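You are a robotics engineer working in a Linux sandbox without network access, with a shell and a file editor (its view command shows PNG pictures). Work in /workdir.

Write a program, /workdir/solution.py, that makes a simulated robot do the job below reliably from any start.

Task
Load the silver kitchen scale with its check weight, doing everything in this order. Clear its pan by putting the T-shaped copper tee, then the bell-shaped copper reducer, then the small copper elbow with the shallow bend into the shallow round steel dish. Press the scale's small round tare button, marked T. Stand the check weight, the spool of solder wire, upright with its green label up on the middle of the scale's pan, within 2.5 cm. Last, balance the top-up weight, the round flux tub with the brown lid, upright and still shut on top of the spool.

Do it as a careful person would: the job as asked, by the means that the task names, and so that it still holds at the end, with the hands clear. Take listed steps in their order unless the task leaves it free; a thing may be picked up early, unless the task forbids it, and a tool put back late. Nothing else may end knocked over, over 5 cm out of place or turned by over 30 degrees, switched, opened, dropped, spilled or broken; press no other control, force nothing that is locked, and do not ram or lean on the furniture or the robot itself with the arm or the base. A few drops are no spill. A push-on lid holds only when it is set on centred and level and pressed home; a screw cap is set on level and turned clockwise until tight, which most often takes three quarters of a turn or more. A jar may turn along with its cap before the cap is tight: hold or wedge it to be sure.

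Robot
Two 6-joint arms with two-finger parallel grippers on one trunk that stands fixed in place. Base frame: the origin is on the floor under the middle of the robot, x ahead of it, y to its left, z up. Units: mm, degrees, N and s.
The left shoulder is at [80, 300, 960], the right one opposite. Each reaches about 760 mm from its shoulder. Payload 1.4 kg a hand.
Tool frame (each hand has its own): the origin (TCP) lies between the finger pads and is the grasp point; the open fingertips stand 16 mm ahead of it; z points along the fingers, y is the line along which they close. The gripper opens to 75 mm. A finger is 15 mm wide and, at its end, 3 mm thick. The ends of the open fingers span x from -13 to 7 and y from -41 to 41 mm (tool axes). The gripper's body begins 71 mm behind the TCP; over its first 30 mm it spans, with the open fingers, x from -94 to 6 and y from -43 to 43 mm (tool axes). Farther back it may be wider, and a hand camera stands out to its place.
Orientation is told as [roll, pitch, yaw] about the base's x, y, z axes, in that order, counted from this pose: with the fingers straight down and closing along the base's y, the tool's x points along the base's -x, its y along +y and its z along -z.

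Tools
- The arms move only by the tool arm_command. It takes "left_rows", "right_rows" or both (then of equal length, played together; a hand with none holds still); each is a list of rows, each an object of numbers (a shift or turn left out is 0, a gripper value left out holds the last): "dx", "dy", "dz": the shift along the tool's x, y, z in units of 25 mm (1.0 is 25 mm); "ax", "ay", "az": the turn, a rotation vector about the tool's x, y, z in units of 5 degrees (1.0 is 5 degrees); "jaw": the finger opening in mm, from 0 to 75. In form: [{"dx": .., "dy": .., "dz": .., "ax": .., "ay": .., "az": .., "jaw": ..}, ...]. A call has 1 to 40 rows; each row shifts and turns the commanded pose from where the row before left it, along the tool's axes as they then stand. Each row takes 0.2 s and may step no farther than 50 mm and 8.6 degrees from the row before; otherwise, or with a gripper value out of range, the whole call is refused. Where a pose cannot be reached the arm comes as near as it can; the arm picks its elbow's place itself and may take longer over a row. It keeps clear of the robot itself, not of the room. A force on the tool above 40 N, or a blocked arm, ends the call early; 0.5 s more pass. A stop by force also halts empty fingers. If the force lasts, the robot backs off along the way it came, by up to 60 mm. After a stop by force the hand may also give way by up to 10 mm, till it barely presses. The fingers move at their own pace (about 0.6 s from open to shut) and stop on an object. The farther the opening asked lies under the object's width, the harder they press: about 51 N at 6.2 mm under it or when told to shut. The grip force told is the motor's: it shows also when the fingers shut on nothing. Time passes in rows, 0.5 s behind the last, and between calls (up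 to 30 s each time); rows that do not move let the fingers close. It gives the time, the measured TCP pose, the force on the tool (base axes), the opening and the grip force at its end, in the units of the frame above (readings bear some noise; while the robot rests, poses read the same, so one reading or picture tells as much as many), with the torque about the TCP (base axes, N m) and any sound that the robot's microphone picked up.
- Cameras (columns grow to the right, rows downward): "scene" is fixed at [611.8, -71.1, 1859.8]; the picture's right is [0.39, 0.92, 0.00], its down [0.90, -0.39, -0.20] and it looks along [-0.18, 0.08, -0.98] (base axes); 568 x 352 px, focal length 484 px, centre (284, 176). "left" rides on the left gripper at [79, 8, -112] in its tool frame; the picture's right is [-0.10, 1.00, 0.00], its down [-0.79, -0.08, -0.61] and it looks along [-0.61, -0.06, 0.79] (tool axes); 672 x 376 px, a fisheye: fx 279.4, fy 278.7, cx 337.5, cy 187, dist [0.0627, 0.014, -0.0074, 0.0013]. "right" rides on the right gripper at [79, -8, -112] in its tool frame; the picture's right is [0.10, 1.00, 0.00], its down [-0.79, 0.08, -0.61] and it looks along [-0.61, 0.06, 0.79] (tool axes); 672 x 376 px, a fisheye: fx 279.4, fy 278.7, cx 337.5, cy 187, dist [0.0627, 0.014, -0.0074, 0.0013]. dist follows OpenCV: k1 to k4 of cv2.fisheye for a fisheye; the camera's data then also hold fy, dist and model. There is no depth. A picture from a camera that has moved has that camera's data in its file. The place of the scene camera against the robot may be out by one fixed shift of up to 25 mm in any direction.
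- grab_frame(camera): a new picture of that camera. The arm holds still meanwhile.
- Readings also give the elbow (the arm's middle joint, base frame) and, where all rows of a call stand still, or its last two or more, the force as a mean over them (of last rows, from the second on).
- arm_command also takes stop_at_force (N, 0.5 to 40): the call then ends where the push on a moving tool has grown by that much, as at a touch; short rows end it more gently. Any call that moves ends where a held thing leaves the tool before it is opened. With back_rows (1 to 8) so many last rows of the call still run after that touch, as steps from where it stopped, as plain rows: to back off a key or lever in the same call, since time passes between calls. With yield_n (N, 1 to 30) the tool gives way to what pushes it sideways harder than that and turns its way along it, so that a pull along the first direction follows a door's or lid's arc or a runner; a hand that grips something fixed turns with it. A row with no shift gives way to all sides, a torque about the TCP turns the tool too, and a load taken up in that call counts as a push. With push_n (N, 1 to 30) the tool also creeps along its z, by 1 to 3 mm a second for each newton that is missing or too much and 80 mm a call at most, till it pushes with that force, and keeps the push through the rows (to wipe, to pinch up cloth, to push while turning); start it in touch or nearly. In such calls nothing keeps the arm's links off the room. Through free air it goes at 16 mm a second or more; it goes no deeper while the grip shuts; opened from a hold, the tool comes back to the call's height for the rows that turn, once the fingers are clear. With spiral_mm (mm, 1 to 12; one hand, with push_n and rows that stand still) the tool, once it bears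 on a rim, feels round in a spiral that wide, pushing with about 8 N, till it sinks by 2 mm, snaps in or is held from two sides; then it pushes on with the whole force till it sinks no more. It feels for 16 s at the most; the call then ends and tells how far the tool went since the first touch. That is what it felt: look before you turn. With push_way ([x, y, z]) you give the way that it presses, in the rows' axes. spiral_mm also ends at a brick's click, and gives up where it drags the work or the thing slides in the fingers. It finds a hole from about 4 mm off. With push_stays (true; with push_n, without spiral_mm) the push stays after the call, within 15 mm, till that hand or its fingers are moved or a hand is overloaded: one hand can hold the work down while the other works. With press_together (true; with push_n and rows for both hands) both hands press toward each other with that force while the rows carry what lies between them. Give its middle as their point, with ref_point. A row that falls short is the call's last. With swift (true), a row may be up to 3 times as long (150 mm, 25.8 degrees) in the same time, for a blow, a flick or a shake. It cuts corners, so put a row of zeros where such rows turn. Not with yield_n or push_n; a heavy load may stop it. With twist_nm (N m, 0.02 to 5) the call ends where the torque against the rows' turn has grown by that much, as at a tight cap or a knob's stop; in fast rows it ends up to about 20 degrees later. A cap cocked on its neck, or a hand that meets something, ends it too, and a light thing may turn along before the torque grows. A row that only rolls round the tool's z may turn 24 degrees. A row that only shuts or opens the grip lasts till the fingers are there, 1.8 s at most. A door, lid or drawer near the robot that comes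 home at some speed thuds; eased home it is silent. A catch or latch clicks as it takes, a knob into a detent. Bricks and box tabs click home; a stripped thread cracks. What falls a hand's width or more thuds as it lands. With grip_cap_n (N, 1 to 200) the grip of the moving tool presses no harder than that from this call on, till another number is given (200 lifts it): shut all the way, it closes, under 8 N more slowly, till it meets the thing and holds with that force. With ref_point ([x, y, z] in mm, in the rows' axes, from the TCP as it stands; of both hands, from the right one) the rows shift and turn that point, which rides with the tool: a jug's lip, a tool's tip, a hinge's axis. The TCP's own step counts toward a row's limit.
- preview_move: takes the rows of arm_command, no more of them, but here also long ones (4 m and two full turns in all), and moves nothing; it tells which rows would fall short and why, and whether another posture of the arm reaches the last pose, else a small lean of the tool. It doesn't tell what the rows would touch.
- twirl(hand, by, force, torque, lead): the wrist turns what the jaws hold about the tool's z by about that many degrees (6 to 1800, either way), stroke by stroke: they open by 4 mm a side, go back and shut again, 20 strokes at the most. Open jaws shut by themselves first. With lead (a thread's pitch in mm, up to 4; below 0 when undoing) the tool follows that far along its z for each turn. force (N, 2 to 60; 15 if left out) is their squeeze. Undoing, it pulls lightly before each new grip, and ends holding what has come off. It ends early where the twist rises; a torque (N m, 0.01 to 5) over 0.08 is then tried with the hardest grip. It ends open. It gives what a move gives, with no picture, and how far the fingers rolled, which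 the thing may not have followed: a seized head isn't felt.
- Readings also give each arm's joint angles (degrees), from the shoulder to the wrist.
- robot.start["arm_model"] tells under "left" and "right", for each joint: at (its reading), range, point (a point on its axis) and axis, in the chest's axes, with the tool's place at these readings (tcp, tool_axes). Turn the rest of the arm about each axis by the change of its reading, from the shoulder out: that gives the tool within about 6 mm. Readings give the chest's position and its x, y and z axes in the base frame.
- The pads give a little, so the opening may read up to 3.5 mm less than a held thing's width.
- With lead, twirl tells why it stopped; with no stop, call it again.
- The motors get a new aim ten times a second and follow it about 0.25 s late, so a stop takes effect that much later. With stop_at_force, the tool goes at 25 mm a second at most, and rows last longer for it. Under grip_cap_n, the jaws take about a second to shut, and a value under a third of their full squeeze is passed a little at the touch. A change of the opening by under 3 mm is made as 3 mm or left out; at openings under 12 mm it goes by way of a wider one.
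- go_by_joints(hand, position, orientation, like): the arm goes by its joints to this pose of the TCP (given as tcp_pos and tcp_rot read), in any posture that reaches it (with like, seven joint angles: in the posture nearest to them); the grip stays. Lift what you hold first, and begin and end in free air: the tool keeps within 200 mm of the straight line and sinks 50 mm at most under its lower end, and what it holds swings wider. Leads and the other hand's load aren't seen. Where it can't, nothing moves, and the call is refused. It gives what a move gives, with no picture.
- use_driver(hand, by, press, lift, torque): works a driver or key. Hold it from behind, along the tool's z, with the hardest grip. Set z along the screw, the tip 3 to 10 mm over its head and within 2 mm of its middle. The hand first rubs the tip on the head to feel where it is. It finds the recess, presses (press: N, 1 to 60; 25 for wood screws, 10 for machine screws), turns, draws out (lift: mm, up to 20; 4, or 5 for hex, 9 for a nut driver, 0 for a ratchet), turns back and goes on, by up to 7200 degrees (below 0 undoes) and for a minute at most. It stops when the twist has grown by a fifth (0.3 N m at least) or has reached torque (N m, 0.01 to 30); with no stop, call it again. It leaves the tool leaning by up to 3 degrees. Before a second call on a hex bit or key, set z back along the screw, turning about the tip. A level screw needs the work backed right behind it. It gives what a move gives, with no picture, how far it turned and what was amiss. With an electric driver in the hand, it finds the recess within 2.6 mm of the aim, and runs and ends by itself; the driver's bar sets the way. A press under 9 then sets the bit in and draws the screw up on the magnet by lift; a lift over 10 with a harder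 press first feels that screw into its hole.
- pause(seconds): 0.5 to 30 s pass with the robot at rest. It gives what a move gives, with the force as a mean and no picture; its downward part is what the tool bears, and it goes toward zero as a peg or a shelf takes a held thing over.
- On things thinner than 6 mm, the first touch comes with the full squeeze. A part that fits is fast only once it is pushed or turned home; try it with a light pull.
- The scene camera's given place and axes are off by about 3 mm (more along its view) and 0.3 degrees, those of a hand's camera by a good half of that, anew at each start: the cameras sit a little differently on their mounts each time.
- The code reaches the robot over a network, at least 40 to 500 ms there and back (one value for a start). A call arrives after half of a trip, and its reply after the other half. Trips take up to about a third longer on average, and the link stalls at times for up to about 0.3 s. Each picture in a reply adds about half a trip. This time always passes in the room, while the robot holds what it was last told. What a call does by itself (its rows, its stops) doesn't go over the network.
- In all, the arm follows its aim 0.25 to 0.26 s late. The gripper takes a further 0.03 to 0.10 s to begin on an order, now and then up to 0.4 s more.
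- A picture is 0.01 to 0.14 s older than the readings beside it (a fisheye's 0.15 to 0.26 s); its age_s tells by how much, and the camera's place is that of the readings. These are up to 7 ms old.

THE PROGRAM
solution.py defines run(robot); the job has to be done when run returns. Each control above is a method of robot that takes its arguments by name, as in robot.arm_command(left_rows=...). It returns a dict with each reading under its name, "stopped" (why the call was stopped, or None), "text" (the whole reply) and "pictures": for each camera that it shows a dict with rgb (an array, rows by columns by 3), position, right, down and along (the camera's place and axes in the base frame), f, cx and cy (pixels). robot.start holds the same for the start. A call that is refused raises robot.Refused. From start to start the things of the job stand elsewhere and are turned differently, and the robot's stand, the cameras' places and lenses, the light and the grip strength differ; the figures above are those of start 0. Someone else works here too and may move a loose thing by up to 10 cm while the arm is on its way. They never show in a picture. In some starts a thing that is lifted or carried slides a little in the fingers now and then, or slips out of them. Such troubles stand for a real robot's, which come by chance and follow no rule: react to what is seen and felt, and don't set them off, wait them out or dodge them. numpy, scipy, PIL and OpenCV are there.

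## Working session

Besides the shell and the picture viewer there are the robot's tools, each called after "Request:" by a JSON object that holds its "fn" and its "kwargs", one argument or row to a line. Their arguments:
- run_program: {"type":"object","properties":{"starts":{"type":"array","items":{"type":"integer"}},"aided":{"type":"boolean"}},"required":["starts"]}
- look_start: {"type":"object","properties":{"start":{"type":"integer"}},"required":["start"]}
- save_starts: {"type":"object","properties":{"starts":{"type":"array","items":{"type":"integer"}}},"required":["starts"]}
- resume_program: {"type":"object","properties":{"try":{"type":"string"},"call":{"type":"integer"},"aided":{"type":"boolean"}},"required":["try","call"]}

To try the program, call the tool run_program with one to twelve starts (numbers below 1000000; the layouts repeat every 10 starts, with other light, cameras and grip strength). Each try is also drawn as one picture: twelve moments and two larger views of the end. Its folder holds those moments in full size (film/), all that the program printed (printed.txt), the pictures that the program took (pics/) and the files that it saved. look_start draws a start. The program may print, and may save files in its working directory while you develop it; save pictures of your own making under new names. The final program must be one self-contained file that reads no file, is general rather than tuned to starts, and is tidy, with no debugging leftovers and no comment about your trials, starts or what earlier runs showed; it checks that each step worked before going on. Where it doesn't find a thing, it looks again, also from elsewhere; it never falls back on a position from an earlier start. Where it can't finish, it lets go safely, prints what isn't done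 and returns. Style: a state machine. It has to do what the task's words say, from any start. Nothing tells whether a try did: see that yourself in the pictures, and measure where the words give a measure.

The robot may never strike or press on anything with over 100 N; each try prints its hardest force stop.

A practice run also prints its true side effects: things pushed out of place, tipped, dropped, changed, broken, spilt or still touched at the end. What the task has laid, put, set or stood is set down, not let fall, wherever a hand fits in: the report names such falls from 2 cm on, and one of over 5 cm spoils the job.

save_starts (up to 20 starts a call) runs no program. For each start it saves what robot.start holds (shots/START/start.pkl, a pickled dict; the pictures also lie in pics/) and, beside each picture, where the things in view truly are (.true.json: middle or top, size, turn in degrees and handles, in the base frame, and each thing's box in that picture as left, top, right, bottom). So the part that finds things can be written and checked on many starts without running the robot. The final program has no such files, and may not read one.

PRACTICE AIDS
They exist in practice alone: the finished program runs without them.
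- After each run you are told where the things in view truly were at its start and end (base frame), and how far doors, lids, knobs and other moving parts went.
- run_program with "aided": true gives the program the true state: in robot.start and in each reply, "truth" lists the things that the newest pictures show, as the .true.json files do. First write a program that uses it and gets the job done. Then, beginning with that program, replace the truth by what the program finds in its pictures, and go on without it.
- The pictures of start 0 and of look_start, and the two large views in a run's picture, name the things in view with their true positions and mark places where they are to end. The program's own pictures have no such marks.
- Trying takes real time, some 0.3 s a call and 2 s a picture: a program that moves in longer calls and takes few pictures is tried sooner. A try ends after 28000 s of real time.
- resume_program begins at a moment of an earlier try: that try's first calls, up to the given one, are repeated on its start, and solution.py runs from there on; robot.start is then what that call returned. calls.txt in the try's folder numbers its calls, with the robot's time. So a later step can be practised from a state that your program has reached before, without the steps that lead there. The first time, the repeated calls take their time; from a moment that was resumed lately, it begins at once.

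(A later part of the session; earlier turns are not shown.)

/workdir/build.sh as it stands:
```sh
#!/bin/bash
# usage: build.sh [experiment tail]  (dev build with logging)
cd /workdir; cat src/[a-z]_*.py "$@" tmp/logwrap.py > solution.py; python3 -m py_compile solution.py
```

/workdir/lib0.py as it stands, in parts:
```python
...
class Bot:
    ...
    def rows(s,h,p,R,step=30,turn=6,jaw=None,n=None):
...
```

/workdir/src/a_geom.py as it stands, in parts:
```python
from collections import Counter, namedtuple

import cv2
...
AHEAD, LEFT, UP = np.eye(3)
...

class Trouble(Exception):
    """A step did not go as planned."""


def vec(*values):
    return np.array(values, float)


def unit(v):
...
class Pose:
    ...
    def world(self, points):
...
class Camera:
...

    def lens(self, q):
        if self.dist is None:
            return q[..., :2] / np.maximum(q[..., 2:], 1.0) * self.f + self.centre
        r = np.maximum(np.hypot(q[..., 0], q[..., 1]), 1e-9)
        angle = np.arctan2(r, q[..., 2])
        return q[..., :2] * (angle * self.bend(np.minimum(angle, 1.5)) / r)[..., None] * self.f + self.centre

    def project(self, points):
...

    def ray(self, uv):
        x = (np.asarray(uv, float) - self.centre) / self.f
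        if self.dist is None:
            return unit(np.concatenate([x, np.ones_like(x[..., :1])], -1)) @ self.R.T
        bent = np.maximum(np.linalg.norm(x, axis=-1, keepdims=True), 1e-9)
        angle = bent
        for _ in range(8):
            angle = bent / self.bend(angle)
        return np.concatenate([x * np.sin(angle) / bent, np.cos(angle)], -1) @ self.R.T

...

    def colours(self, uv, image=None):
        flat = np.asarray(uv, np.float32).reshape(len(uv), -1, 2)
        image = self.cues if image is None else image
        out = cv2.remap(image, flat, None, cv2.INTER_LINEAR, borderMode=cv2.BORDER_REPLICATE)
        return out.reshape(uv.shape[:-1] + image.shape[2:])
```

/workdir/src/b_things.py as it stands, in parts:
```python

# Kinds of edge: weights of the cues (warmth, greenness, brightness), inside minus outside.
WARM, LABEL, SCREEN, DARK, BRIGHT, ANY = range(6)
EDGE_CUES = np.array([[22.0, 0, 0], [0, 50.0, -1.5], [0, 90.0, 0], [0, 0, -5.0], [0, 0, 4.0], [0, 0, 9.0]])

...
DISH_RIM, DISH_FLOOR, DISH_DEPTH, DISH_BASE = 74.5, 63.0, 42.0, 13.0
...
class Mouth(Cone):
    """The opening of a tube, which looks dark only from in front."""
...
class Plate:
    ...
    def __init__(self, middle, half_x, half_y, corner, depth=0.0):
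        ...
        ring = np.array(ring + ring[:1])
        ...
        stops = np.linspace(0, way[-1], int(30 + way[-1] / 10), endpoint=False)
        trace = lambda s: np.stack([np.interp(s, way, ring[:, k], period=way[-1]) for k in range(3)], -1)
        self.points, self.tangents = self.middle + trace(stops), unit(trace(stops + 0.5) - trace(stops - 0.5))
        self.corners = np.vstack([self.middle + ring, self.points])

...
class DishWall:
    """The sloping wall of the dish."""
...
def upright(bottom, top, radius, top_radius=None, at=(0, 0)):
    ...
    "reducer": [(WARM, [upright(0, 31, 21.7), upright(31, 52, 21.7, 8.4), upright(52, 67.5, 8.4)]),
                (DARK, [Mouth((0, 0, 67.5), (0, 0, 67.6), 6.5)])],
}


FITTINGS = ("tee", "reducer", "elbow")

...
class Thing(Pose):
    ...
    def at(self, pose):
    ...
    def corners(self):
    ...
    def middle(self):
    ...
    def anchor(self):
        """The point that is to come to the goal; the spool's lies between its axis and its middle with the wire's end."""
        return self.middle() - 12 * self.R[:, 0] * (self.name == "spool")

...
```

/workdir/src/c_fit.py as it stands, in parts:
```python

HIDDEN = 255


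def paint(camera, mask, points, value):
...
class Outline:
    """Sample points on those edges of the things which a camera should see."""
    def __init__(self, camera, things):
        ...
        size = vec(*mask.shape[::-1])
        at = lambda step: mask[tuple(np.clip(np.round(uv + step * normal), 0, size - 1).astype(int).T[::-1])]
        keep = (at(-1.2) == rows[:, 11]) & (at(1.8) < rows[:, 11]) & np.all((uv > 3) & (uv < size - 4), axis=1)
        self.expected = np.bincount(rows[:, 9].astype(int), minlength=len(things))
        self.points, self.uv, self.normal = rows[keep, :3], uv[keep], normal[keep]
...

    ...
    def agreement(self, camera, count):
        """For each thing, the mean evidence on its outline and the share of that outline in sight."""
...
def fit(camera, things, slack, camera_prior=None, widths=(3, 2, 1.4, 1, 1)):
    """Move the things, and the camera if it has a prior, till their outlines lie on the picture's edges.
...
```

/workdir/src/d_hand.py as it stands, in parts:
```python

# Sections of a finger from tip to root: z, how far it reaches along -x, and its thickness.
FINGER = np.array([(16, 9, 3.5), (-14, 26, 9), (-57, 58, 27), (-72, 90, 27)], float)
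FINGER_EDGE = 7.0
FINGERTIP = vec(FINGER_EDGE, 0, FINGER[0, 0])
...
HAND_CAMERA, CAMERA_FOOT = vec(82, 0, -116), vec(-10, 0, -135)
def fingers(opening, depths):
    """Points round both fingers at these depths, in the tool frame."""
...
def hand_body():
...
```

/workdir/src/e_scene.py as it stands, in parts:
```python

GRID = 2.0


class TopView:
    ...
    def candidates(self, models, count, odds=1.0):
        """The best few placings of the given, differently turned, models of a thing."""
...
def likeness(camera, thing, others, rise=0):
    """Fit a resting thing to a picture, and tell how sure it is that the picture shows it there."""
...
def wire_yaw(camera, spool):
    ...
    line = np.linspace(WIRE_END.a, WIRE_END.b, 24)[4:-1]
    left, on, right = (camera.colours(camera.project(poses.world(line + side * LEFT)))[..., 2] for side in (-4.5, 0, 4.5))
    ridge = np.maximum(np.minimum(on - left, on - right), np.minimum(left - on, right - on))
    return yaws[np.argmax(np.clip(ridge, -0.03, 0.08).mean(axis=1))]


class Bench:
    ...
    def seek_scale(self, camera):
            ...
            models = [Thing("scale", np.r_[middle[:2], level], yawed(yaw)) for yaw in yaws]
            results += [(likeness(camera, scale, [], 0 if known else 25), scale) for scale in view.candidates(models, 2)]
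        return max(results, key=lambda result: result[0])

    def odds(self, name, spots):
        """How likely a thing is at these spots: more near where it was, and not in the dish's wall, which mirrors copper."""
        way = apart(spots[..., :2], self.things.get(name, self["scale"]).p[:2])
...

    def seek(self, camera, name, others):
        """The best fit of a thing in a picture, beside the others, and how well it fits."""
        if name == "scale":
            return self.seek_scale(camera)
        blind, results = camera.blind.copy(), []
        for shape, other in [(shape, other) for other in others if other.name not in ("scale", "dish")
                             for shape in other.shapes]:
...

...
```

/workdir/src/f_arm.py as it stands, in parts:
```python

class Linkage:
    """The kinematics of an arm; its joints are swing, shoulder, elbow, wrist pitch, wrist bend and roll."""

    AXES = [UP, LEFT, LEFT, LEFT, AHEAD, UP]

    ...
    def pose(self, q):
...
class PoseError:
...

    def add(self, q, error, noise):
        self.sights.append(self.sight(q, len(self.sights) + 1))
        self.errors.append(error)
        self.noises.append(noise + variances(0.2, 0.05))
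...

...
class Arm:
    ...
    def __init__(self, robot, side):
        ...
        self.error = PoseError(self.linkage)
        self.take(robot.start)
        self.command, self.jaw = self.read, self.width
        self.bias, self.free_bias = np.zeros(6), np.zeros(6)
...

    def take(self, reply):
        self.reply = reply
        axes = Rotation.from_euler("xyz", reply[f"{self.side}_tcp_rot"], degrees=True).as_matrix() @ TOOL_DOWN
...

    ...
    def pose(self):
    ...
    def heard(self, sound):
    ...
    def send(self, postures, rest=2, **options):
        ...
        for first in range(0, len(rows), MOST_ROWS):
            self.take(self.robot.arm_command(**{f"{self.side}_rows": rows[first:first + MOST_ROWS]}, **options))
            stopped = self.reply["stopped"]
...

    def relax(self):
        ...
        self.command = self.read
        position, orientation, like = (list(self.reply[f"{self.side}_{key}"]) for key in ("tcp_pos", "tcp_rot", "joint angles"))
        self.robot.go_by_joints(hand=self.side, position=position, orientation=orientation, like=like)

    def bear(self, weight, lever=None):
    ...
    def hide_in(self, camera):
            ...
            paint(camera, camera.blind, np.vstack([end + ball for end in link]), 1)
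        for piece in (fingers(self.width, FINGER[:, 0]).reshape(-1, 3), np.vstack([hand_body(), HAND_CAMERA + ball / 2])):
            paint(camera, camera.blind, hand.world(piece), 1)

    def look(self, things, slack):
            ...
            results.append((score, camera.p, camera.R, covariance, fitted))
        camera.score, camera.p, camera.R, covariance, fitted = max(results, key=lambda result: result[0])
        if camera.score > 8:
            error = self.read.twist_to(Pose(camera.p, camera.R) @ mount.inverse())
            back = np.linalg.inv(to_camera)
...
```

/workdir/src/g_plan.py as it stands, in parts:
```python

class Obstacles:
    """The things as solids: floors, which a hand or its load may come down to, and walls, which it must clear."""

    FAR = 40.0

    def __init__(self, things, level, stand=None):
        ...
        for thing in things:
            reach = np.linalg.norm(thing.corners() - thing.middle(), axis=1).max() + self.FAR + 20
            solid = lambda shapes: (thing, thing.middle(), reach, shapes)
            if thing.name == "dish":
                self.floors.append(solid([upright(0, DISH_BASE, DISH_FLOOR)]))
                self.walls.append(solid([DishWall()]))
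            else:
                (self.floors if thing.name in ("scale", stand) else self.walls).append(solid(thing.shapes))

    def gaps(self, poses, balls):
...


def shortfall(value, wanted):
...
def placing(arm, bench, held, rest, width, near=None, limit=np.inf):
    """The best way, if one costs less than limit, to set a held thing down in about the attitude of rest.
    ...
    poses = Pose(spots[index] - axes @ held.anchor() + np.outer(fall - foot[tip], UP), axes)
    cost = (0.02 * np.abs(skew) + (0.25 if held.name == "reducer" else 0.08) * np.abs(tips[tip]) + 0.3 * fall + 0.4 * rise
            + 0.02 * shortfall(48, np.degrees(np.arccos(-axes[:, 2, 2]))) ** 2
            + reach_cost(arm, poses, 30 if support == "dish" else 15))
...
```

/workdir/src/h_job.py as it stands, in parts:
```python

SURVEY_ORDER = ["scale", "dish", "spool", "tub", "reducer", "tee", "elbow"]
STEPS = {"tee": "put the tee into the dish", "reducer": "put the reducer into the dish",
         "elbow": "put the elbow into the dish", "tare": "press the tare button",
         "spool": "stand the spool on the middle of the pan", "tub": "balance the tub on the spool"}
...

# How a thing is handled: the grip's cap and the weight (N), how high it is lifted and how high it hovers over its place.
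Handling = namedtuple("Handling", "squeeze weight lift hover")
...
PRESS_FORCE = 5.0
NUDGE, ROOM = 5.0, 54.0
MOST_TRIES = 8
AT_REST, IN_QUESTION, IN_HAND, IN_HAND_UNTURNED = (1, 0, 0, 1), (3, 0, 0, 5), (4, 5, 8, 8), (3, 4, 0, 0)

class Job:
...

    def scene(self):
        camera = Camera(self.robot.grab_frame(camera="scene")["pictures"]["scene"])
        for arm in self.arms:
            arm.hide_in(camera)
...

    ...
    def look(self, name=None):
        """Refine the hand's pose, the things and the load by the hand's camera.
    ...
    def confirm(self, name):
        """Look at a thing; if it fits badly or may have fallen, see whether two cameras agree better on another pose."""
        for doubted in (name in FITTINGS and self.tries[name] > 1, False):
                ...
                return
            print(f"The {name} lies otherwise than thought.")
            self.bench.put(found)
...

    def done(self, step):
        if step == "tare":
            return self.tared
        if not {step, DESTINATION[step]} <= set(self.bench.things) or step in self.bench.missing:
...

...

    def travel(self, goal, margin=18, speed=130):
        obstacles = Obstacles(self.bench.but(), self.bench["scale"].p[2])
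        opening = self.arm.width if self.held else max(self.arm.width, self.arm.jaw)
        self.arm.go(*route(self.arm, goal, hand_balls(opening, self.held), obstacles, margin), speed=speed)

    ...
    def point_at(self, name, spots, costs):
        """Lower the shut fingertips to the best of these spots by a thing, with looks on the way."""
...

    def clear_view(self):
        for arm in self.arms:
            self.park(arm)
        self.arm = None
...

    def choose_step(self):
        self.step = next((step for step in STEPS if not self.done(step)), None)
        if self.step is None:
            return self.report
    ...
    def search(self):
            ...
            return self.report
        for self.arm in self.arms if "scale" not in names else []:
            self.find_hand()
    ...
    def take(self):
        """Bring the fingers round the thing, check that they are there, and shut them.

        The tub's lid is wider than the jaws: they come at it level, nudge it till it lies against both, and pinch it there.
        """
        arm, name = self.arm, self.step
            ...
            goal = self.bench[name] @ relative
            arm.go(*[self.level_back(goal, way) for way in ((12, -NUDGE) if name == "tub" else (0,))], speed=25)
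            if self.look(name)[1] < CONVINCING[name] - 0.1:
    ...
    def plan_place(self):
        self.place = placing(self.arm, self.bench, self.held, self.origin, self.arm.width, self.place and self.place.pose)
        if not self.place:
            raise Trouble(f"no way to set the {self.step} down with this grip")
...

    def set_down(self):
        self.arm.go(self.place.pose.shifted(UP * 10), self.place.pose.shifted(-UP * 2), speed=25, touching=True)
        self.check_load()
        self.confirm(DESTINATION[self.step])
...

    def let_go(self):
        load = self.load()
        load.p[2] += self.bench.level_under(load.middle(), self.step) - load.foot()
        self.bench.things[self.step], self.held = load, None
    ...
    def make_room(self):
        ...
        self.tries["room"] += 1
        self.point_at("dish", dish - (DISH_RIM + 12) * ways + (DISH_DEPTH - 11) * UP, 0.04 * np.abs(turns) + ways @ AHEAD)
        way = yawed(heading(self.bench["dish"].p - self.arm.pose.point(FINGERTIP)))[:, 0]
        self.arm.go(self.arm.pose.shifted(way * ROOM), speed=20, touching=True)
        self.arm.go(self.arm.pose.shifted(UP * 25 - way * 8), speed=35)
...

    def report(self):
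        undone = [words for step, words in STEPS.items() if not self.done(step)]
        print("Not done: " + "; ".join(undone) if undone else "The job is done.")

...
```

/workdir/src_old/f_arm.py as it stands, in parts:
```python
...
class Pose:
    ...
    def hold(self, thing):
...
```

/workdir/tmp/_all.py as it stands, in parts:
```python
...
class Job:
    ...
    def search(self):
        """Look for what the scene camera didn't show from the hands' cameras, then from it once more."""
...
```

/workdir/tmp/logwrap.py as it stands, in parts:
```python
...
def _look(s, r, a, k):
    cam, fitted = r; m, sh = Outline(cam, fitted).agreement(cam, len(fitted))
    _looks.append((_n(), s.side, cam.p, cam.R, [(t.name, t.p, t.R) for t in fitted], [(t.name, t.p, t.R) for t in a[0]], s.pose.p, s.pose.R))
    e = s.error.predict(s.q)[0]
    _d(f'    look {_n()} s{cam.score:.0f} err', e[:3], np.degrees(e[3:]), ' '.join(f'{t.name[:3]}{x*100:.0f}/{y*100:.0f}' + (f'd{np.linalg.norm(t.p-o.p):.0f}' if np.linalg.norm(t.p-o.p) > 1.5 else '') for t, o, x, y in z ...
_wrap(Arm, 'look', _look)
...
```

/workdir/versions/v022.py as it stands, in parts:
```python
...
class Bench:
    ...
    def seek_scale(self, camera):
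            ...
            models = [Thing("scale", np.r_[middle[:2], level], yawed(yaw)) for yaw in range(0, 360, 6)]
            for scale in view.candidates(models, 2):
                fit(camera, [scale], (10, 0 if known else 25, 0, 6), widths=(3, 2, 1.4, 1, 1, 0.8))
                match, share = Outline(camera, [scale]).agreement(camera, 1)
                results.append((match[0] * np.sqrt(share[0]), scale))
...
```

```bash
cd /workdir && sed -e 's/^DROP = .*/DROP = {"spool": (0.25, 0.8), "tub": (0.3, 0.9)}/' tmp/ex_drop.py > tmp/ex_drop2.py && ./build.sh && cp solution.py versions/v035n.py && ./build.sh tmp/ex_drop2.py
```

```text
(no output)
```

Request:
{"fn": "run_program", "kwargs": {
  "starts": [426,427,428,429]
}}

```text
start 426: the program ran to its end; ended at 499 s after 179 calls; force stops 0; side effects: flux tub tipped; flux tub/cap is still touched; picture: runs/035_start426/film.png
truly, at the start (base frame, mm): copper tee middle [608.0, 17.0, 919.0], turned 90.0 degrees; steel parts dish middle [664.0, 170.0, 911.0], turned -123.0 degrees; copper reducer coupling middle [509.0, -55.0, 942.0], turned 103.0 degrees; shallow copper elbow middle [545.0, 25.0, 917.0], turned 90.0 degrees; kitchen scale tare button middle [474.0, -85.0, 909.0], slid to -0.0 (shut 0.0, open 2.0); solder wire spool middle [461.0, -267.0, 911.0], turned 90.0 degrees; kitchen scale pan top [578.0, -30.0, 908.0], turned -90.0 degrees; flux tub middle [460.0, 160.0, 908.0], turned 90.0 degrees; flux tub lid middle [460.0, 160.0, 924.0], turned 90.0 degrees; eighth bend of the thin copper strip middle [420.0, 491.0, 890.0], turned to -0.0 degrees (shut 0.0, open 70.0); seventh bend of the thin copper strip middle [457.0, 492.0, 890.0], turned to -0.0 degrees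 (shut 0.0, open 70.0); sixth bend of the thin copper strip middle [493.0, 492.0, 890.0], turned to -0.0 degrees (shut 0.0, open 70.0); fifth bend of the thin copper strip middle [529.0, 493.0, 890.0], turned to -0.0 degrees (shut 0.0, open 70.0); thin copper strip middle [565.0, 493.0, 890.0], turned 90.0 degrees; fourth bend of the thin copper strip middle [601.0, 494.0, 890.0], turned to -0.0 degrees (shut 0.0, open 70.0); kitchen scale middle [560.0, -30.0, 899.0], turned -90.0 degrees
truly, at the end (base frame, mm): copper tee middle [680.0, 198.0, 915.0], turned 106.0 degrees; steel parts dish middle [664.0, 170.0, 911.0], turned -123.0 degrees; copper reducer coupling middle [660.0, 140.0, 938.0], turned 113.0 degrees; shallow copper elbow middle [626.0, 172.0, 913.0], turned 49.0 degrees; kitchen scale tare button middle [474.0, -85.0, 909.0], slid to -0.0 (shut 0.0, open 2.0); solder wire spool middle [562.0, -37.0, 929.0], turned 118.0 degrees; kitchen scale pan top [578.0, -30.0, 908.0], turned -90.0 degrees; flux tub middle [226.0, -512.0, 1014.0], turned -3.0 degrees; flux tub lid middle [232.0, -520.0, 1026.0], turned -3.0 degrees; seventh bend of the thin copper strip middle [457.0, 492.0, 890.0], turned to -0.0 degrees (shut 0.0, open 70.0); sixth bend of the thin copper strip middle [493.0, 492.0, 890.0], turned to -0.0 degrees (shut 0.0, open 70.0); fifth bend of the thin copper strip middle [529.0, 493.0, 890.0], turned to -0.0 degrees (shut 0.0, open 70.0); thin copper strip middle [565.0, 493.0, 890.0], turned 90.0 degrees; fourth bend of the thin copper strip middle [601.0, 494.0, 890.0], turned to -0.0 degrees (shut 0.0, open 70.0); first bend of the large copper sheet middle [628.0, 550.0, 890.0], turned to -0.0 degrees (shut 0.0, open 45.0);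 third bend of the thin copper strip middle [637.0, 494.0, 890.0], turned to -0.0 degrees (shut 0.0, open 70.0)
truly, parts that move: kitchen scale tare button slides from 0 (shut) to 2 (open) mm: -0 at the start, -0 to 2 on the way, -0 at the end; eighth bend of the thin copper strip turns from 0 (shut) to 70 (open) degrees: -0 at the start, -0 to -0 on the way, -0 at the end; seventh bend of the thin copper strip turns from 0 (shut) to 70 (open) degrees: -0 at the start, -0 to -0 on the way, -0 at the end; sixth bend of the thin copper strip turns from 0 (shut) to 70 (open) degrees: -0 at the start, -0 to -0 on the way, -0 at the end; fifth bend of the thin copper strip turns from 0 (shut) to 70 (open) degrees: -0 at the start, -0 to -0 on the way, -0 at the end; fourth bend of the thin copper strip turns from 0 (shut) to 70 (open) degrees: -0 at the start, -0 to -0 on the way, -0 at the end; third bend of the thin copper strip turns from 0 (shut) to 70 (open) degrees: -0 at the start, -0 to -0 on the way, -0 at the end; second bend of the thin copper strip turns from 0 (shut) to 70 (open) degrees: -0 at the start, -0 to -0 on the way, -0 at the end
DROP spool 0.29 [ -36. -165.   67.]
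Trouble in carry (spool): test drop
DROP tub 0.48 [-28. 106.  75.]
Trouble in carry (tub): test drop
Not seen: tub
Not seen: tub
Not seen: tub
Not seen: tub
Not seen: tub
Not seen: tub
Not seen: tub
Not seen: tub
Not seen: tub
Not done: balance the tub on the spool

start 427: the program ran to its end; ended at 568 s after 228 calls; force stops 0; side effects: flux tub tipped; picture: runs/035_start427/film.png
truly, at the start (base frame, mm): copper tee middle [508.0, 17.0, 919.0], turned 90.0 degrees; steel parts dish middle [588.0, 169.0, 911.0], turned -18.0 degrees; copper reducer coupling middle [441.0, -59.0, 942.0], turned 24.0 degrees; shallow copper elbow middle [445.0, 25.0, 917.0], turned 90.0 degrees; kitchen scale tare button middle [374.0, -85.0, 909.0], slid to -0.0 (shut 0.0, open 2.0); solder wire spool middle [461.0, -259.0, 911.0], turned 90.0 degrees; kitchen scale pan top [478.0, -30.0, 908.0], turned -90.0 degrees; flux tub middle [360.0, 160.0, 908.0], turned 90.0 degrees; eighth bend of the thin copper strip middle [320.0, 491.0, 890.0], turned to -0.0 degrees (shut 0.0, open 70.0); seventh bend of the thin copper strip middle [357.0, 492.0, 890.0], turned to -0.0 degrees (shut 0.0, open 70.0); sixth bend of the thin copper strip middle [393.0, 492.0, 890.0], turned to -0.0 degrees (shut 0.0, open 70.0); fifth bend of the thin copper strip middle [429.0, 493.0, 890.0], turned to -0.0 degrees (shut 0.0, open 70.0); thin copper strip middle [465.0, 493.0, 890.0], turned 90.0 degrees; tape measure middle [610.0, -230.0, 923.0], turned 120.0 degrees; fourth bend of the thin copper strip middle [501.0, 494.0, 890.0], turned to -0.0 degrees (shut 0.0, open 70.0); third bend of the thin copper strip middle [537.0, 494.0, 890.0], turned to -0.0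 degrees (shut 0.0, open 70.0)
truly, at the end (base frame, mm): copper tee middle [604.0, 198.0, 915.0], turned 88.0 degrees; steel parts dish middle [588.0, 169.0, 911.0], turned -18.0 degrees; copper reducer coupling middle [609.0, 145.0, 938.0], turned 44.0 degrees; shallow copper elbow middle [563.0, 172.0, 913.0], turned 85.0 degrees; kitchen scale tare button middle [374.0, -85.0, 909.0], slid to -0.0 (shut 0.0, open 2.0); solder wire spool middle [461.0, -37.0, 929.0], turned 120.0 degrees; kitchen scale pan top [478.0, -30.0, 908.0], turned -90.0 degrees; flux tub middle [476.0, 27.0, 943.0], turned 56.0 degrees; eighth bend of the thin copper strip middle [320.0, 491.0, 890.0], turned to -0.0 degrees (shut 0.0, open 70.0); seventh bend of the thin copper strip middle [357.0, 492.0, 890.0], turned to -0.0 degrees (shut 0.0, open 70.0); sixth bend of the thin copper strip middle [393.0, 492.0, 890.0], turned to -0.0 degrees (shut 0.0, open 70.0); fifth bend of the thin copper strip middle [429.0, 493.0, 890.0], turned to -0.0 degrees (shut 0.0, open 70.0); thin copper strip middle [465.0, 493.0, 890.0], turned 90.0 degrees; fourth bend of the thin copper strip middle [501.0, 494.0, 890.0], turned to -0.0 degrees (shut 0.0, open 70.0); first bend of the large copper sheet middle [528.0, 550.0, 890.0], turned to -0.0 degrees (shut 0.0, open 45.0); third bend of the thin copper strip middle [537.0, 494.0, 890.0], turned to -0.0 degrees (shut 0.0, open 70.0)
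truly, parts that move: kitchen scale tare button slides from 0 (shut) to 2 (open) mm: -0 at the start, -0 to 2 on the way, -0 at the end; eighth bend of the thin copper strip turns from 0 (shut) to 70 (open) degrees: -0 at the start, -0 to -0 on the way, -0 at the end; seventh bend of the thin copper strip turns from 0 (shut) to 70 (open) degrees: -0 at the start, -0 to -0 on the way, -0 at the end; sixth bend of the thin copper strip turns from 0 (shut) to 70 (open) degrees: -0 at the start, -0 to -0 on the way, -0 at the end; fifth bend of the thin copper strip turns from 0 (shut) to 70 (open) degrees: -0 at the start, -0 to -0 on the way, -0 at the end; fourth bend of the thin copper strip turns from 0 (shut) to 70 (open) degrees: -0 at the start, -0 to -0 on the way, -0 at the end; third bend of the thin copper strip turns from 0 (shut) to 70 (open) degrees: -0 at the start, -0 to -0 on the way, -0 at the end; second bend of the thin copper strip turns from 0 (shut) to 70 (open) degrees: -0 at the start, -0 to -0 on the way, -0 at the end
The spool lies otherwise than thought.
DROP spool 0.35 [  46. -113.   61.]
Trouble in carry (spool): test drop
The spool lies otherwise than thought.
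Trouble in approach (spool): lost sight of the spool
DROP tub 0.79 [  6.  49. 106.]
Trouble in carry (tub): test drop
The tub lies otherwise than thought.
Trouble in take (tub): the fingers shut to 9 mm instead of 74
Trouble in recover (tub): lost sight of the tub
Trouble in recover (tub): lost sight of the tub
The tub lies otherwise than thought.
Not seen: tub
Not seen: tub
Not seen: tub
Not seen: tub
Not seen: tub
Not seen: tub
Not seen: tub
Not seen: tub
Not seen: tub
Not done: balance the tub on the spool

start 428: the program ran to its end; ended at 493 s after 234 calls; force stops 1, the hardest at 40 N; side effects: flux tub tipped; picture: runs/035_start428/film.png
truly, at the start (base frame, mm): copper tee middle [558.0, 17.0, 919.0], turned 90.0 degrees; steel parts dish middle [655.0, 181.0, 911.0], turned 10.0 degrees; copper reducer coupling middle [477.0, -60.0, 942.0], turned 177.0 degrees; shallow copper elbow middle [495.0, 25.0, 917.0], turned 90.0 degrees; kitchen scale tare button middle [424.0, -85.0, 909.0], slid to -0.0 (shut 0.0, open 2.0); solder wire spool middle [506.0, -228.0, 911.0], turned 90.0 degrees; kitchen scale pan top [528.0, -30.0, 908.0], turned -90.0 degrees; flux tub middle [410.0, 160.0, 908.0], turned 90.0 degrees; flux tub lid middle [410.0, 160.0, 924.0], turned 90.0 degrees; eighth bend of the thin copper strip middle [370.0, 491.0, 890.0], turned to -0.0 degrees (shut 0.0, open 70.0); seventh bend of the thin copper strip middle [407.0, 492.0, 890.0], turned to -0.0 degrees (shut 0.0, open 70.0); sixth bend of the thin copper strip middle [443.0, 492.0, 890.0], turned to -0.0 degrees (shut 0.0, open 70.0); fifth bend of the thin copper strip middle [479.0, 493.0, 890.0], turned to -0.0 degrees (shut 0.0, open 70.0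); thin copper strip middle [515.0, 493.0, 890.0], turned 90.0 degrees; fourth bend of the thin copper strip middle [551.0, 494.0, 890.0], turned to -0.0 degrees (shut 0.0, open 70.0); kitchen scale middle [510.0, -30.0, 899.0], turned -90.0 degrees
truly, at the end (base frame, mm): copper tee middle [674.0, 210.0, 915.0], turned 97.0 degrees; steel parts dish middle [655.0, 181.0, 911.0], turned 10.0 degrees; copper reducer coupling middle [668.0, 153.0, 938.0], turned -154.0 degrees; shallow copper elbow middle [623.0, 168.0, 914.0], turned 51.0 degrees; kitchen scale tare button middle [424.0, -85.0, 909.0], slid to -0.0 (shut 0.0, open 2.0); solder wire spool middle [518.0, -8.0, 929.0], turned 32.0 degrees; kitchen scale pan top [528.0, -30.0, 908.0], turned -90.0 degrees; flux tub middle [491.0, -2.0, 942.0], turned 68.0 degrees; eighth bend of the thin copper strip middle [370.0, 491.0, 890.0], turned to -0.0 degrees (shut 0.0, open 70.0); seventh bend of the thin copper strip middle [407.0, 492.0, 890.0], turned to -0.0 degrees (shut 0.0, open 70.0); sixth bend of the thin copper strip middle [443.0, 492.0, 890.0], turned to -0.0 degrees (shut 0.0, open 70.0); fifth bend of the thin copper strip middle [479.0, 493.0, 890.0], turned to -0.0 degrees (shut 0.0, open 70.0); thin copper strip middle [515.0, 493.0, 890.0], turned 90.0 degrees; fourth bend of the thin copper strip middle [551.0, 494.0, 890.0], turned to -0.0 degrees (shut 0.0, open 70.0); third bend of the thin copper strip middle [587.0, 494.0, 890.0], turned to -0.0 degrees (shut 0.0, open 70.0); first bend of the large copper sheet middle [578.0, 550.0, 890.0], turned to -0.0 degrees (shut 0.0, open 45.0)
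truly, parts that move: kitchen scale tare button slides from 0 (shut) to 2 (open) mm: -0 at the start, -0 to 2 on the way, -0 at the end; eighth bend of the thin copper strip turns from 0 (shut) to 70 (open) degrees: -0 at the start, -0 to -0 on the way, -0 at the end; seventh bend of the thin copper strip turns from 0 (shut) to 70 (open) degrees: -0 at the start, -0 to -0 on the way, -0 at the end; sixth bend of the thin copper strip turns from 0 (shut) to 70 (open) degrees: -0 at the start, -0 to -0 on the way, -0 at the end; fifth bend of the thin copper strip turns from 0 (shut) to 70 (open) degrees: -0 at the start, -0 to -0 on the way, -0 at the end; fourth bend of the thin copper strip turns from 0 (shut) to 70 (open) degrees: -0 at the start, -0 to -0 on the way, -0 at the end; third bend of the thin copper strip turns from 0 (shut) to 70 (open) degrees: -0 at the start, -0 to -0 on the way, -0 at the end; first bend of the thin copper strip turns from 0 (shut) to 70 (open) degrees: -0 at the start, -0 to -0 on the way, -0 at the end
DROP spool 0.51 [ 28. -91.  64.]
Trouble in carry (spool): test drop
Trouble in take (spool): stopped in row 12 (right hand): the force on the tool passed its limit at 40 N (the readings are from after the stop)
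The spool lies otherwise than thought.
The spool lies otherwise than thought.
The spool lies otherwise than thought.
Trouble in lift (spool): stopped in row 11 (right hand): the held thing left the tool
DROP tub 0.77 [  5.  31. 107.]
Trouble in carry (tub): test drop
Trouble in approach (tub): lost sight of the tub
Trouble in approach (tub): lost sight of the tub
Trouble in approach (tub): lost sight of the tub
Trouble in approach (tub): lost sight of the tub
Trouble in approach (tub): lost sight of the tub
Trouble in approach (tub): lost sight of the tub
Trouble in approach (tub): lost sight of the tub
Not done: balance the tub on the spool

start 429: the program ran to its end; ended at 511 s after 179 calls; force stops 0; side effects: flux tub tipped; picture: runs/035_start429/film.png
truly, at the start (base frame, mm): copper tee middle [558.0, 67.0, 919.0], turned 90.0 degrees; steel parts dish middle [563.0, 235.0, 911.0], turned 67.0 degrees; copper reducer coupling middle [460.0, -34.0, 942.0], turned 44.0 degrees; shallow copper elbow middle [495.0, 75.0, 917.0], turned 90.0 degrees; kitchen scale tare button middle [424.0, -35.0, 909.0], slid to -0.0 (shut 0.0, open 2.0); solder wire spool middle [434.0, -247.0, 911.0], turned 90.0 degrees; kitchen scale pan top [528.0, 20.0, 908.0], turned -90.0 degrees; flux tub middle [410.0, 210.0, 908.0], turned 90.0 degrees; flux tub lid middle [410.0, 210.0, 924.0], turned 90.0 degrees; eighth bend of the thin copper strip middle [370.0, 541.0, 890.0], turned to -0.0 degrees (shut 0.0, open 70.0); seventh bend of the thin copper strip middle [407.0, 542.0, 890.0], turned to -0.0 degrees (shut 0.0, open 70.0); sixth bend of the thin copper strip middle [443.0, 542.0, 890.0], turned to -0.0 degrees (shut 0.0, open 70.0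); fifth bend of the thin copper strip middle [479.0, 543.0, 890.0], turned to -0.0 degrees (shut 0.0, open 70.0); thin copper strip middle [515.0, 543.0, 890.0], turned 90.0 degrees; kitchen scale middle [510.0, 20.0, 899.0], turned -90.0 degrees; fourth bend of the thin copper strip middle [551.0, 544.0, 890.0], turned to -0.0 degrees (shut 0.0, open 70.0)
truly, at the end (base frame, mm): copper tee middle [577.0, 258.0, 915.0], turned 84.0 degrees; steel parts dish middle [563.0, 235.0, 911.0], turned 67.0 degrees; copper reducer coupling middle [564.0, 206.0, 938.0], turned 74.0 degrees; shallow copper elbow middle [533.0, 237.0, 913.0], turned 69.0 degrees; kitchen scale tare button middle [424.0, -35.0, 909.0], slid to -0.0 (shut 0.0, open 2.0); solder wire spool middle [513.0, 13.0, 929.0], turned 118.0 degrees; kitchen scale pan top [528.0, 20.0, 908.0], turned -90.0 degrees; flux tub middle [573.0, 129.0, 933.0], turned -174.0 degrees; first bend of the large copper sheet middle [578.0, 600.0, 890.0], turned to -0.0 degrees (shut 0.0, open 45.0); second bend of the thin copper strip middle [623.0, 545.0, 890.0], turned to -0.0 degrees (shut 0.0, open 70.0)
truly, parts that move: kitchen scale tare button slides from 0 (shut) to 2 (open) mm: -0 at the start, -0 to 2 on the way, -0 at the end; eighth bend of the thin copper strip turns from 0 (shut) to 70 (open) degrees: -0 at the start, -0 to -0 on the way, -0 at the end; seventh bend of the thin copper strip turns from 0 (shut) to 70 (open) degrees: -0 at the start, -0 to -0 on the way, -0 at the end; sixth bend of the thin copper strip turns from 0 (shut) to 70 (open) degrees: -0 at the start, -0 to -0 on the way, -0 at the end; fifth bend of the thin copper strip turns from 0 (shut) to 70 (open) degrees: -0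 at the start, -0 to -0 on the way, -0 at the end; fourth bend of the thin copper strip turns from 0 (shut) to 70 (open) degrees: -0 at the start, -0 to -0 on the way, -0 at the end; third bend of the thin copper strip turns from 0 (shut) to 70 (open) degrees: -0 at the start, -0 to -0 on the way, -0 at the end; first bend of the thin copper strip turns from 0 (shut) to 70 (open) degrees: -0 at the start, -0 to -0 on the way, -0 at the end
DROP spool 0.34 [ -18. -177.   65.]
Trouble in carry (spool): test drop
DROP tub 0.8 [14. 36. 99.]
Trouble in carry (tub): test drop
Not seen: tub
Not seen: tub
Not seen: tub
Not seen: tub
Not seen: tub
Not seen: tub
Not seen: tub
Not seen: tub
Not seen: tub
Not done: balance the tub on the spool
```

```bash
cd /workdir && ./build.sh && python3 - <<'E'
import glob,re,os
n=0
for d in sorted(glob.glob('runs/0*')):
    if not os.path.exists(d+'/dbg.txt'): continue
    st='';ev=[];lifts=[]
    for l in open(d+'/dbg.txt'):
        w=l.split()
        if len(w)<2: continue
        if l[0]!=' ':
            st=w[0]+':'+w[1]
            if w[0]=='lift': lifts.append(w[1][:2])
        elif w[0]=='!' and 'left the tool' in l: ev.append(f"{st}#{len(lifts)} {re.search(r'row \d+',l)[0]}")
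        elif w[0]=='held':
            v=[float(x) for x in re.search(r'\[([^]]*)\]',l)[1].split()]
            if v[2]<-7 and not any(e.startswith('slide '+st.split(':')[1]) for e in ev): ev.append(f'slide {st.split(":")[1]} {st.split(":")[0]} {v[2]:.0f}')
    n+=1
    if ev: print(d[5:],''.join(x[0] if x!='tu' else 'U' for x in lifts),ev)
print(n)
E
```

```text
008_start6 tressss ['carry:spool#5 row 15']
010_start0 tressssss ['carry:spool#8 row 7']
010_start3 tres ['take:tub#4 row 1', 'take:tub#4 row 1', 'take:tub#4 row 4']
011_start0  ['survey:None#0 row 1', 'survey:None#0 row 6']
011_start3  ['survey:None#0 row 7', 'survey:None#0 row 5', 'survey:None#0 row 5', 'survey:None#0 row 1', 'survey:None#0 row 1']
013_start0  ['survey:None#0 row 7', 'survey:None#0 row 9']
015_start0 U ['approach:tub#1 row 5']
017_start0 UUUUUUU ['approach:tub#0 row 1', 'approach:tub#2 row 3', 'approach:tub#2 row 4', 'approach:tub#4 row 2', 'approach:tub#6 row 1']
022_start1 trresU ['carry:reducer#2 row 6']
022_start2 ttresU ['lift:tee#1 row 6']
026_start106 tressU ['lift:spool#4 row 10']
027_start140 tressU ['lift:spool#4 row 10']
028_start206 tressU ['carry:spool#4 row 8']
029_start207 tresU ['slide spool lift -24']
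029_start208 ttttresU ['lift:tee#1 row 10', 'lift:tee#2 row 6', 'lift:tee#3 row 9']
029_start209 treessU ['lift:spool#5 row 9']
030_start301 trressUU ['slide tub lift -8']
030_start307 ttrressU ['take:tee#1 row 5']
031_start403 trresU ['lift:reducer#2 row 8', 'carry:reducer#3 row 13']
031_start419 trresU ['lift:reducer#2 row 9']
032_start310 tttr ['slide tee lift -12', 'carry:tee#2 row 6']
032_start317 ttrrre ['lift:reducer#4 row 4', 'take:reducer#4 row 1']
033_start320 ttree ['slide tee lift -12']
033_start321 trree ['slide elbow set_down -9']
033_start326 trree ['carry:reducer#3 row 13']
033_start329 tttrre ['lift:tee#1 row 8']
035_start428 tresssU ['lift:spool#5 row 11']
87
```

```bash
cd /workdir; awk 'length>120 {print FILENAME": "FNR": "length}' src/*.py; python3 - <<'E'
import ast,glob,collections,re
src=''.join(open(f).read() for f in sorted(glob.glob('src/[a-z]_*.py')))
t=ast.parse(src)
defs=[n.name for n in ast.walk(t) if isinstance(n,(ast.FunctionDef,ast.ClassDef))]
defs+=[x.id for n in t.body if isinstance(n,ast.Assign) for tg in n.targets for x in ast.walk(tg) if isinstance(x,ast.Name)]
attrs={n.attr for n in ast.walk(t) if isinstance(n,ast.Attribute) and isinstance(n.ctx,ast.Store)}
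use=collections.Counter([n.id for n in ast.walk(t) if isinstance(n,ast.Name) and isinstance(n.ctx,ast.Load)]+[n.attr for n in ast.walk(t) if isinstance(n,ast.Attribute) and isinstance(n.ctx,ast.Load)])
print('unused',[d for d in set(defs)|attrs if not use[d] and not d.startswith('__')])
print('no docstring',[n.name for n in ast.walk(t) if isinstance(n,(ast.FunctionDef,ast.ClassDef)) and not ast.get_docstring(n) and len(n.body)>2 and not n.name.startswith('__')])
E
python3 -m pyflakes --version; python3 -m pycodestyle --version
```

```text
src/b_things.py: 164: 122
src/e_scene.py: 96: 122
src/e_scene.py: 149: 121
src/e_scene.py: 153: 125
src/f_arm.py: 165: 128
src/f_arm.py: 229: 122
src/g_plan.py: 138: 122
src/h_job.py: 10: 121
src/h_job.py: 82: 121
src/h_job.py: 243: 124
src/h_job.py: 284: 122
src/h_job.py: 334: 122
unused []
no docstring ['lens', 'ray', 'colours', 'distance', 'distance', 'add', 'take', 'scene', 'done', 'travel', 'clear_view', 'choose_step', 'plan_place', 'set_down', 'let_go']
python3.13: No module named pyflakes
python3.13: No module named pycodestyle
```

```bash
cd /workdir && python3 - <<'E'
def edit(p,*pairs):
    s=open(p).read()
    for a,b in pairs:
        assert s.count(a)==1,(p,a,s.count(a))
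        s=s.replace(a,b)
    open(p,'w').write(s)

edit('src/a_geom.py',
("from collections import Counter, namedtuple\n",
'''"""Load the kitchen scale: clear its pan into the dish, tare it, and stack the spool and the tub on it.

The scene camera finds the things by fitting their outlines to its picture. The hands' cameras fit the same outlines
to tell where the soft arms truly are. A state machine (Job) does one step at a time and surveys the bench after each.
Units are mm, degrees and N; twists and joint angles are in radians.
"""
from collections import Counter, namedtuple
'''),
('''class Trouble(Exception):
    """A step did not go as planned."""


def vec''','''class Trouble(Exception):
    """A step did not go as planned."""


# Geometry

def vec'''),
('''    def lens(self, q):
''','''    def lens(self, q):
        """The pixels of points given in the camera's own frame."""
'''),
('''    def ray(self, uv):
''','''    def ray(self, uv):
        """The directions in which these pixels look."""
'''),
('''    def colours(self, uv, image=None):
''','''    def colours(self, uv, image=None):
        """Warmth, greenness and brightness, or the values of another image, at these pixels."""
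'''),
)
edit('src/b_things.py',
("\n\n# Kinds of edge:","\n\n# The things of the job\n\n# Kinds of edge:"),
('''        """The point that is to come to the goal; the spool's lies between its axis and its middle with the wire's end."""
''','''        """The point that is to come to the goal. The spool's loose end of wire draws it a little off the axis."""
'''),
('''                (DARK, [Mouth((0, 0, 67.5), (0, 0, 67.6), 6.5)])],
}


FITTINGS''','''                (DARK, [Mouth((0, 0, 67.5), (0, 0, 67.6), 6.5)])],
}
FITTINGS'''),
('''        trace = lambda s: np.stack([np.interp(s, way, ring[:, k], period=way[-1]) for k in range(3)], -1)
        self.points, self.tangents = self.middle + trace(stops), unit(trace(stops + 0.5) - trace(stops - 0.5))
''','''        before, on, after = (np.stack([np.interp(stops + step, way, side, period=way[-1]) for side in ring.T], -1)
                             for step in (-0.5, 0, 0.5))
        self.points, self.tangents = self.middle + on, unit(after - before)
'''),
)
edit('src/c_fit.py',
("\n\nHIDDEN = 255","\n\n# Fitting outlines to a picture\n\nHIDDEN = 255"),
('''        at = lambda step: mask[tuple(np.clip(np.round(uv + step * normal), 0, size - 1).astype(int).T[::-1])]
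        keep = (at(-1.2) == rows[:, 11]) & (at(1.8) < rows[:, 11]) & np.all((uv > 3) & (uv < size - 4), axis=1)
''','''        inside, outside = (mask[tuple(np.clip(np.round(uv + step * normal), 0, size - 1).astype(int).T[::-1])]
                           for step in (-1.2, 1.8))
        keep = (inside == rows[:, 11]) & (outside < rows[:, 11]) & np.all((uv > 3) & (uv < size - 4), axis=1)
'''),
)
edit('src/d_hand.py',
("\n\n# Sections of a finger","\n\n# The hand and its camera\n\n# Sections of a finger"),
)
edit('src/e_scene.py',
("\n\nGRID = 2.0","\n\n# Finding the things on the bench\n\nGRID = 2.0"),
('''    left, on, right = (camera.colours(camera.project(poses.world(line + side * LEFT)))[..., 2] for side in (-4.5, 0, 4.5))
''','''    left, on, right = (camera.colours(camera.project(poses.world(line + side * LEFT)))[..., 2]
                       for side in (-4.5, 0, 4.5))
'''),
('''            results += [(likeness(camera, scale, [], 0 if known else 25), scale) for scale in view.candidates(models, 2)]
''','''            for scale in view.candidates(models, 2):
                results.append((likeness(camera, scale, [], 0 if known else 25), scale))
'''),
('''"""How likely a thing is at these spots: more near where it was, and not in the dish's wall, which mirrors copper."""''',
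 '''"""How likely a thing is at these spots: more near where it was, and not in the dish's mirroring wall."""'''),
('''        """The best fit of a thing in a picture, beside the others, and how well it fits."""
''','''        """The best fit of a thing in a picture, beside the others, and how well it fits.

        On the pan there is nothing for a thing to lean against.
        """
'''),
)
edit('src/f_arm.py',
("\n\nclass Linkage:","\n\n# The arms\n\nclass Linkage:"),
('''        position, orientation, like = (list(self.reply[f"{self.side}_{key}"]) for key in ("tcp_pos", "tcp_rot", "joint angles"))
''','''        position, orientation, like = (list(self.reply[f"{self.side}_{key}"])
                                       for key in ("tcp_pos", "tcp_rot", "joint angles"))
'''),
('''        for piece in (fingers(self.width, FINGER[:, 0]).reshape(-1, 3), np.vstack([hand_body(), HAND_CAMERA + ball / 2])):
            paint(camera, camera.blind, hand.world(piece), 1)
''','''        paint(camera, camera.blind, hand.world(fingers(self.width, FINGER[:, 0]).reshape(-1, 3)), 1)
        paint(camera, camera.blind, hand.world(np.vstack([hand_body(), HAND_CAMERA + ball / 2])), 1)
'''),
('''        camera.score, camera.p, camera.R, covariance, fitted = max(results, key=lambda result: result[0])
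        if camera.score > 8:
''','''        score, camera.p, camera.R, covariance, fitted = max(results, key=lambda result: result[0])
        if score > 8:
'''),
('''    def add(self, q, error, noise):
''','''    def add(self, q, error, noise):
        """Take in an error that was seen in a posture, with its covariance."""
'''),
('''    def take(self, reply):
''','''    def note(self, reply):
        """Keep the readings of a reply."""
'''),
("        self.take(robot.start)\n","        self.note(robot.start)\n"),
("self.take(self.robot.arm_command(","self.note(self.robot.arm_command("),
)
edit('src/g_plan.py',
("\n\nclass Obstacles:","\n\n# Planning grasps, places and ways\n\nclass Obstacles:"),
('''            reach = np.linalg.norm(thing.corners() - thing.middle(), axis=1).max() + self.FAR + 20
            solid = lambda shapes: (thing, thing.middle(), reach, shapes)
            if thing.name == "dish":
                self.floors.append(solid([upright(0, DISH_BASE, DISH_FLOOR)]))
                self.walls.append(solid([DishWall()]))
            else:
                (self.floors if thing.name in ("scale", stand) else self.walls).append(solid(thing.shapes))
''','''            reach = np.linalg.norm(thing.corners() - thing.middle(), axis=1).max() + self.FAR + 20
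            bounds = thing, thing.middle(), reach
            if thing.name == "dish":
                self.floors.append((*bounds, [upright(0, DISH_BASE, DISH_FLOOR)]))
                self.walls.append((*bounds, [DishWall()]))
            else:
                (self.floors if thing.name in ("scale", stand) else self.walls).append((*bounds, thing.shapes))
'''),
('''    cost = (0.02 * np.abs(skew) + (0.25 if held.name == "reducer" else 0.08) * np.abs(tips[tip]) + 0.3 * fall + 0.4 * rise
            + 0.02 * shortfall(48,''','''    cost = (0.02 * np.abs(skew) + (0.25 if held.name == "reducer" else 0.08) * np.abs(tips[tip])
            + 0.3 * fall + 0.4 * rise + 0.02 * shortfall(48,'''),
)
edit('src/h_job.py',
("\n\nSURVEY_ORDER =","\n\n# The job\n\nSURVEY_ORDER ="),
("# How a thing is handled: the grip's cap and the weight (N), how high it is lifted and how high it hovers over its place.",
 "# How a thing is handled: the grip's cap and the weight (N), how high it is lifted and hovers over its place (mm)."),
('''NUDGE, ROOM = 5.0, 54.0
MOST_TRIES = 8
AT_REST,''','''TUB_NUDGE, DISH_PUSH = 5.0, 54.0
MOST_TRIES = 8

# How far a thing may be off from where it is believed to be, as the slack of fit().
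AT_REST,'''),
("(12, -NUDGE)","(12, -TUB_NUDGE)"),("way * ROOM","way * DISH_PUSH"),
('''"""Look at a thing; if it fits badly or may have fallen, see whether two cameras agree better on another pose."""''',
 '''"""Look at a thing; if it fits badly or may have fallen, see whether two cameras agree on a better pose."""'''),
('''print(f"The {name} lies otherwise than thought.")''','''print(f"Found the {name} in a new pose.")'''),
('''        The tub's lid is wider than the jaws: they come at it level, nudge it till it lies against both, and pinch it there.
''','''        The tub's lid is wider than the jaws: they come at it level, nudge it till it lies against both, and pinch it.
'''),
('''        self.place = placing(self.arm, self.bench, self.held, self.origin, self.arm.width, self.place and self.place.pose)
''','''        """Plan where to set the load down, near the last plan; gives the pose that hovers over it."""
        near = self.place and self.place.pose
        self.place = placing(self.arm, self.bench, self.held, self.origin, self.arm.width, near)
'''),
('''        self.point_at("dish", dish - (DISH_RIM + 12) * ways + (DISH_DEPTH - 11) * UP, 0.04 * np.abs(turns) + ways @ AHEAD)
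''','''        spots = dish - (DISH_RIM + 12) * ways + (DISH_DEPTH - 11) * UP
        self.point_at("dish", spots, 0.04 * np.abs(turns) + ways @ AHEAD)
'''),
('''    def scene(self):
''','''    def scene(self):
        """A new picture of the scene camera, blind where the arms are."""
'''),
('''    def done(self, step):
''','''    def done(self, step):
        """Whether a step's result holds, by what was last seen or heard."""
'''),
('''    def travel(self, goal, margin=18, speed=130):
''','''    def travel(self, goal, margin=18, speed=130):
        """Take the hand and its load to a pose, clear of the things."""
'''),
('''    def clear_view(self):
''','''    def clear_view(self):
        """Park both hands."""
'''),
('''    def choose_step(self):
''','''    def choose_step(self):
        """Take up the first step whose result doesn't hold."""
'''),
('''    def set_down(self):
''','''    def set_down(self):
        """Lower the load, check that it is at its place, and ease it onto its support."""
'''),
('''    def let_go(self):
''','''    def let_go(self):
        """Open the fingers and draw them away from the thing."""
'''),
('''    def report(self):
''','''    def report(self):
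        """The last state: tell what isn't done."""
'''),
('''for self.arm in self.arms if "scale" not in names else []:''','''for self.arm in self.arms if "scale" in self.bench.things else []:'''),
)
edit('tmp/logwrap.py',
("m, sh = Outline(cam, fitted).agreement(cam, len(fitted))","o_ = Outline(cam, fitted); m, sh = o_.agreement(cam, len(fitted))"),
("s{cam.score:.0f}","s{np.sum((m - 0.15) * sh * o_.expected):.0f}"))
E
./build.sh; awk 'length>120 {print FILENAME": "FNR": "length}' src/*.py; grep -n "lambda" src/*.py | grep -v "key=lambda"; cat src/[a-z]_*.py | wc
```

```text
   1619    9523   80304
```

```bash
cd /workdir && cp solution.py versions/v036.py && rm -rf versions/src_036 && cp -r src versions/src_036
```

```text
(no output)
```

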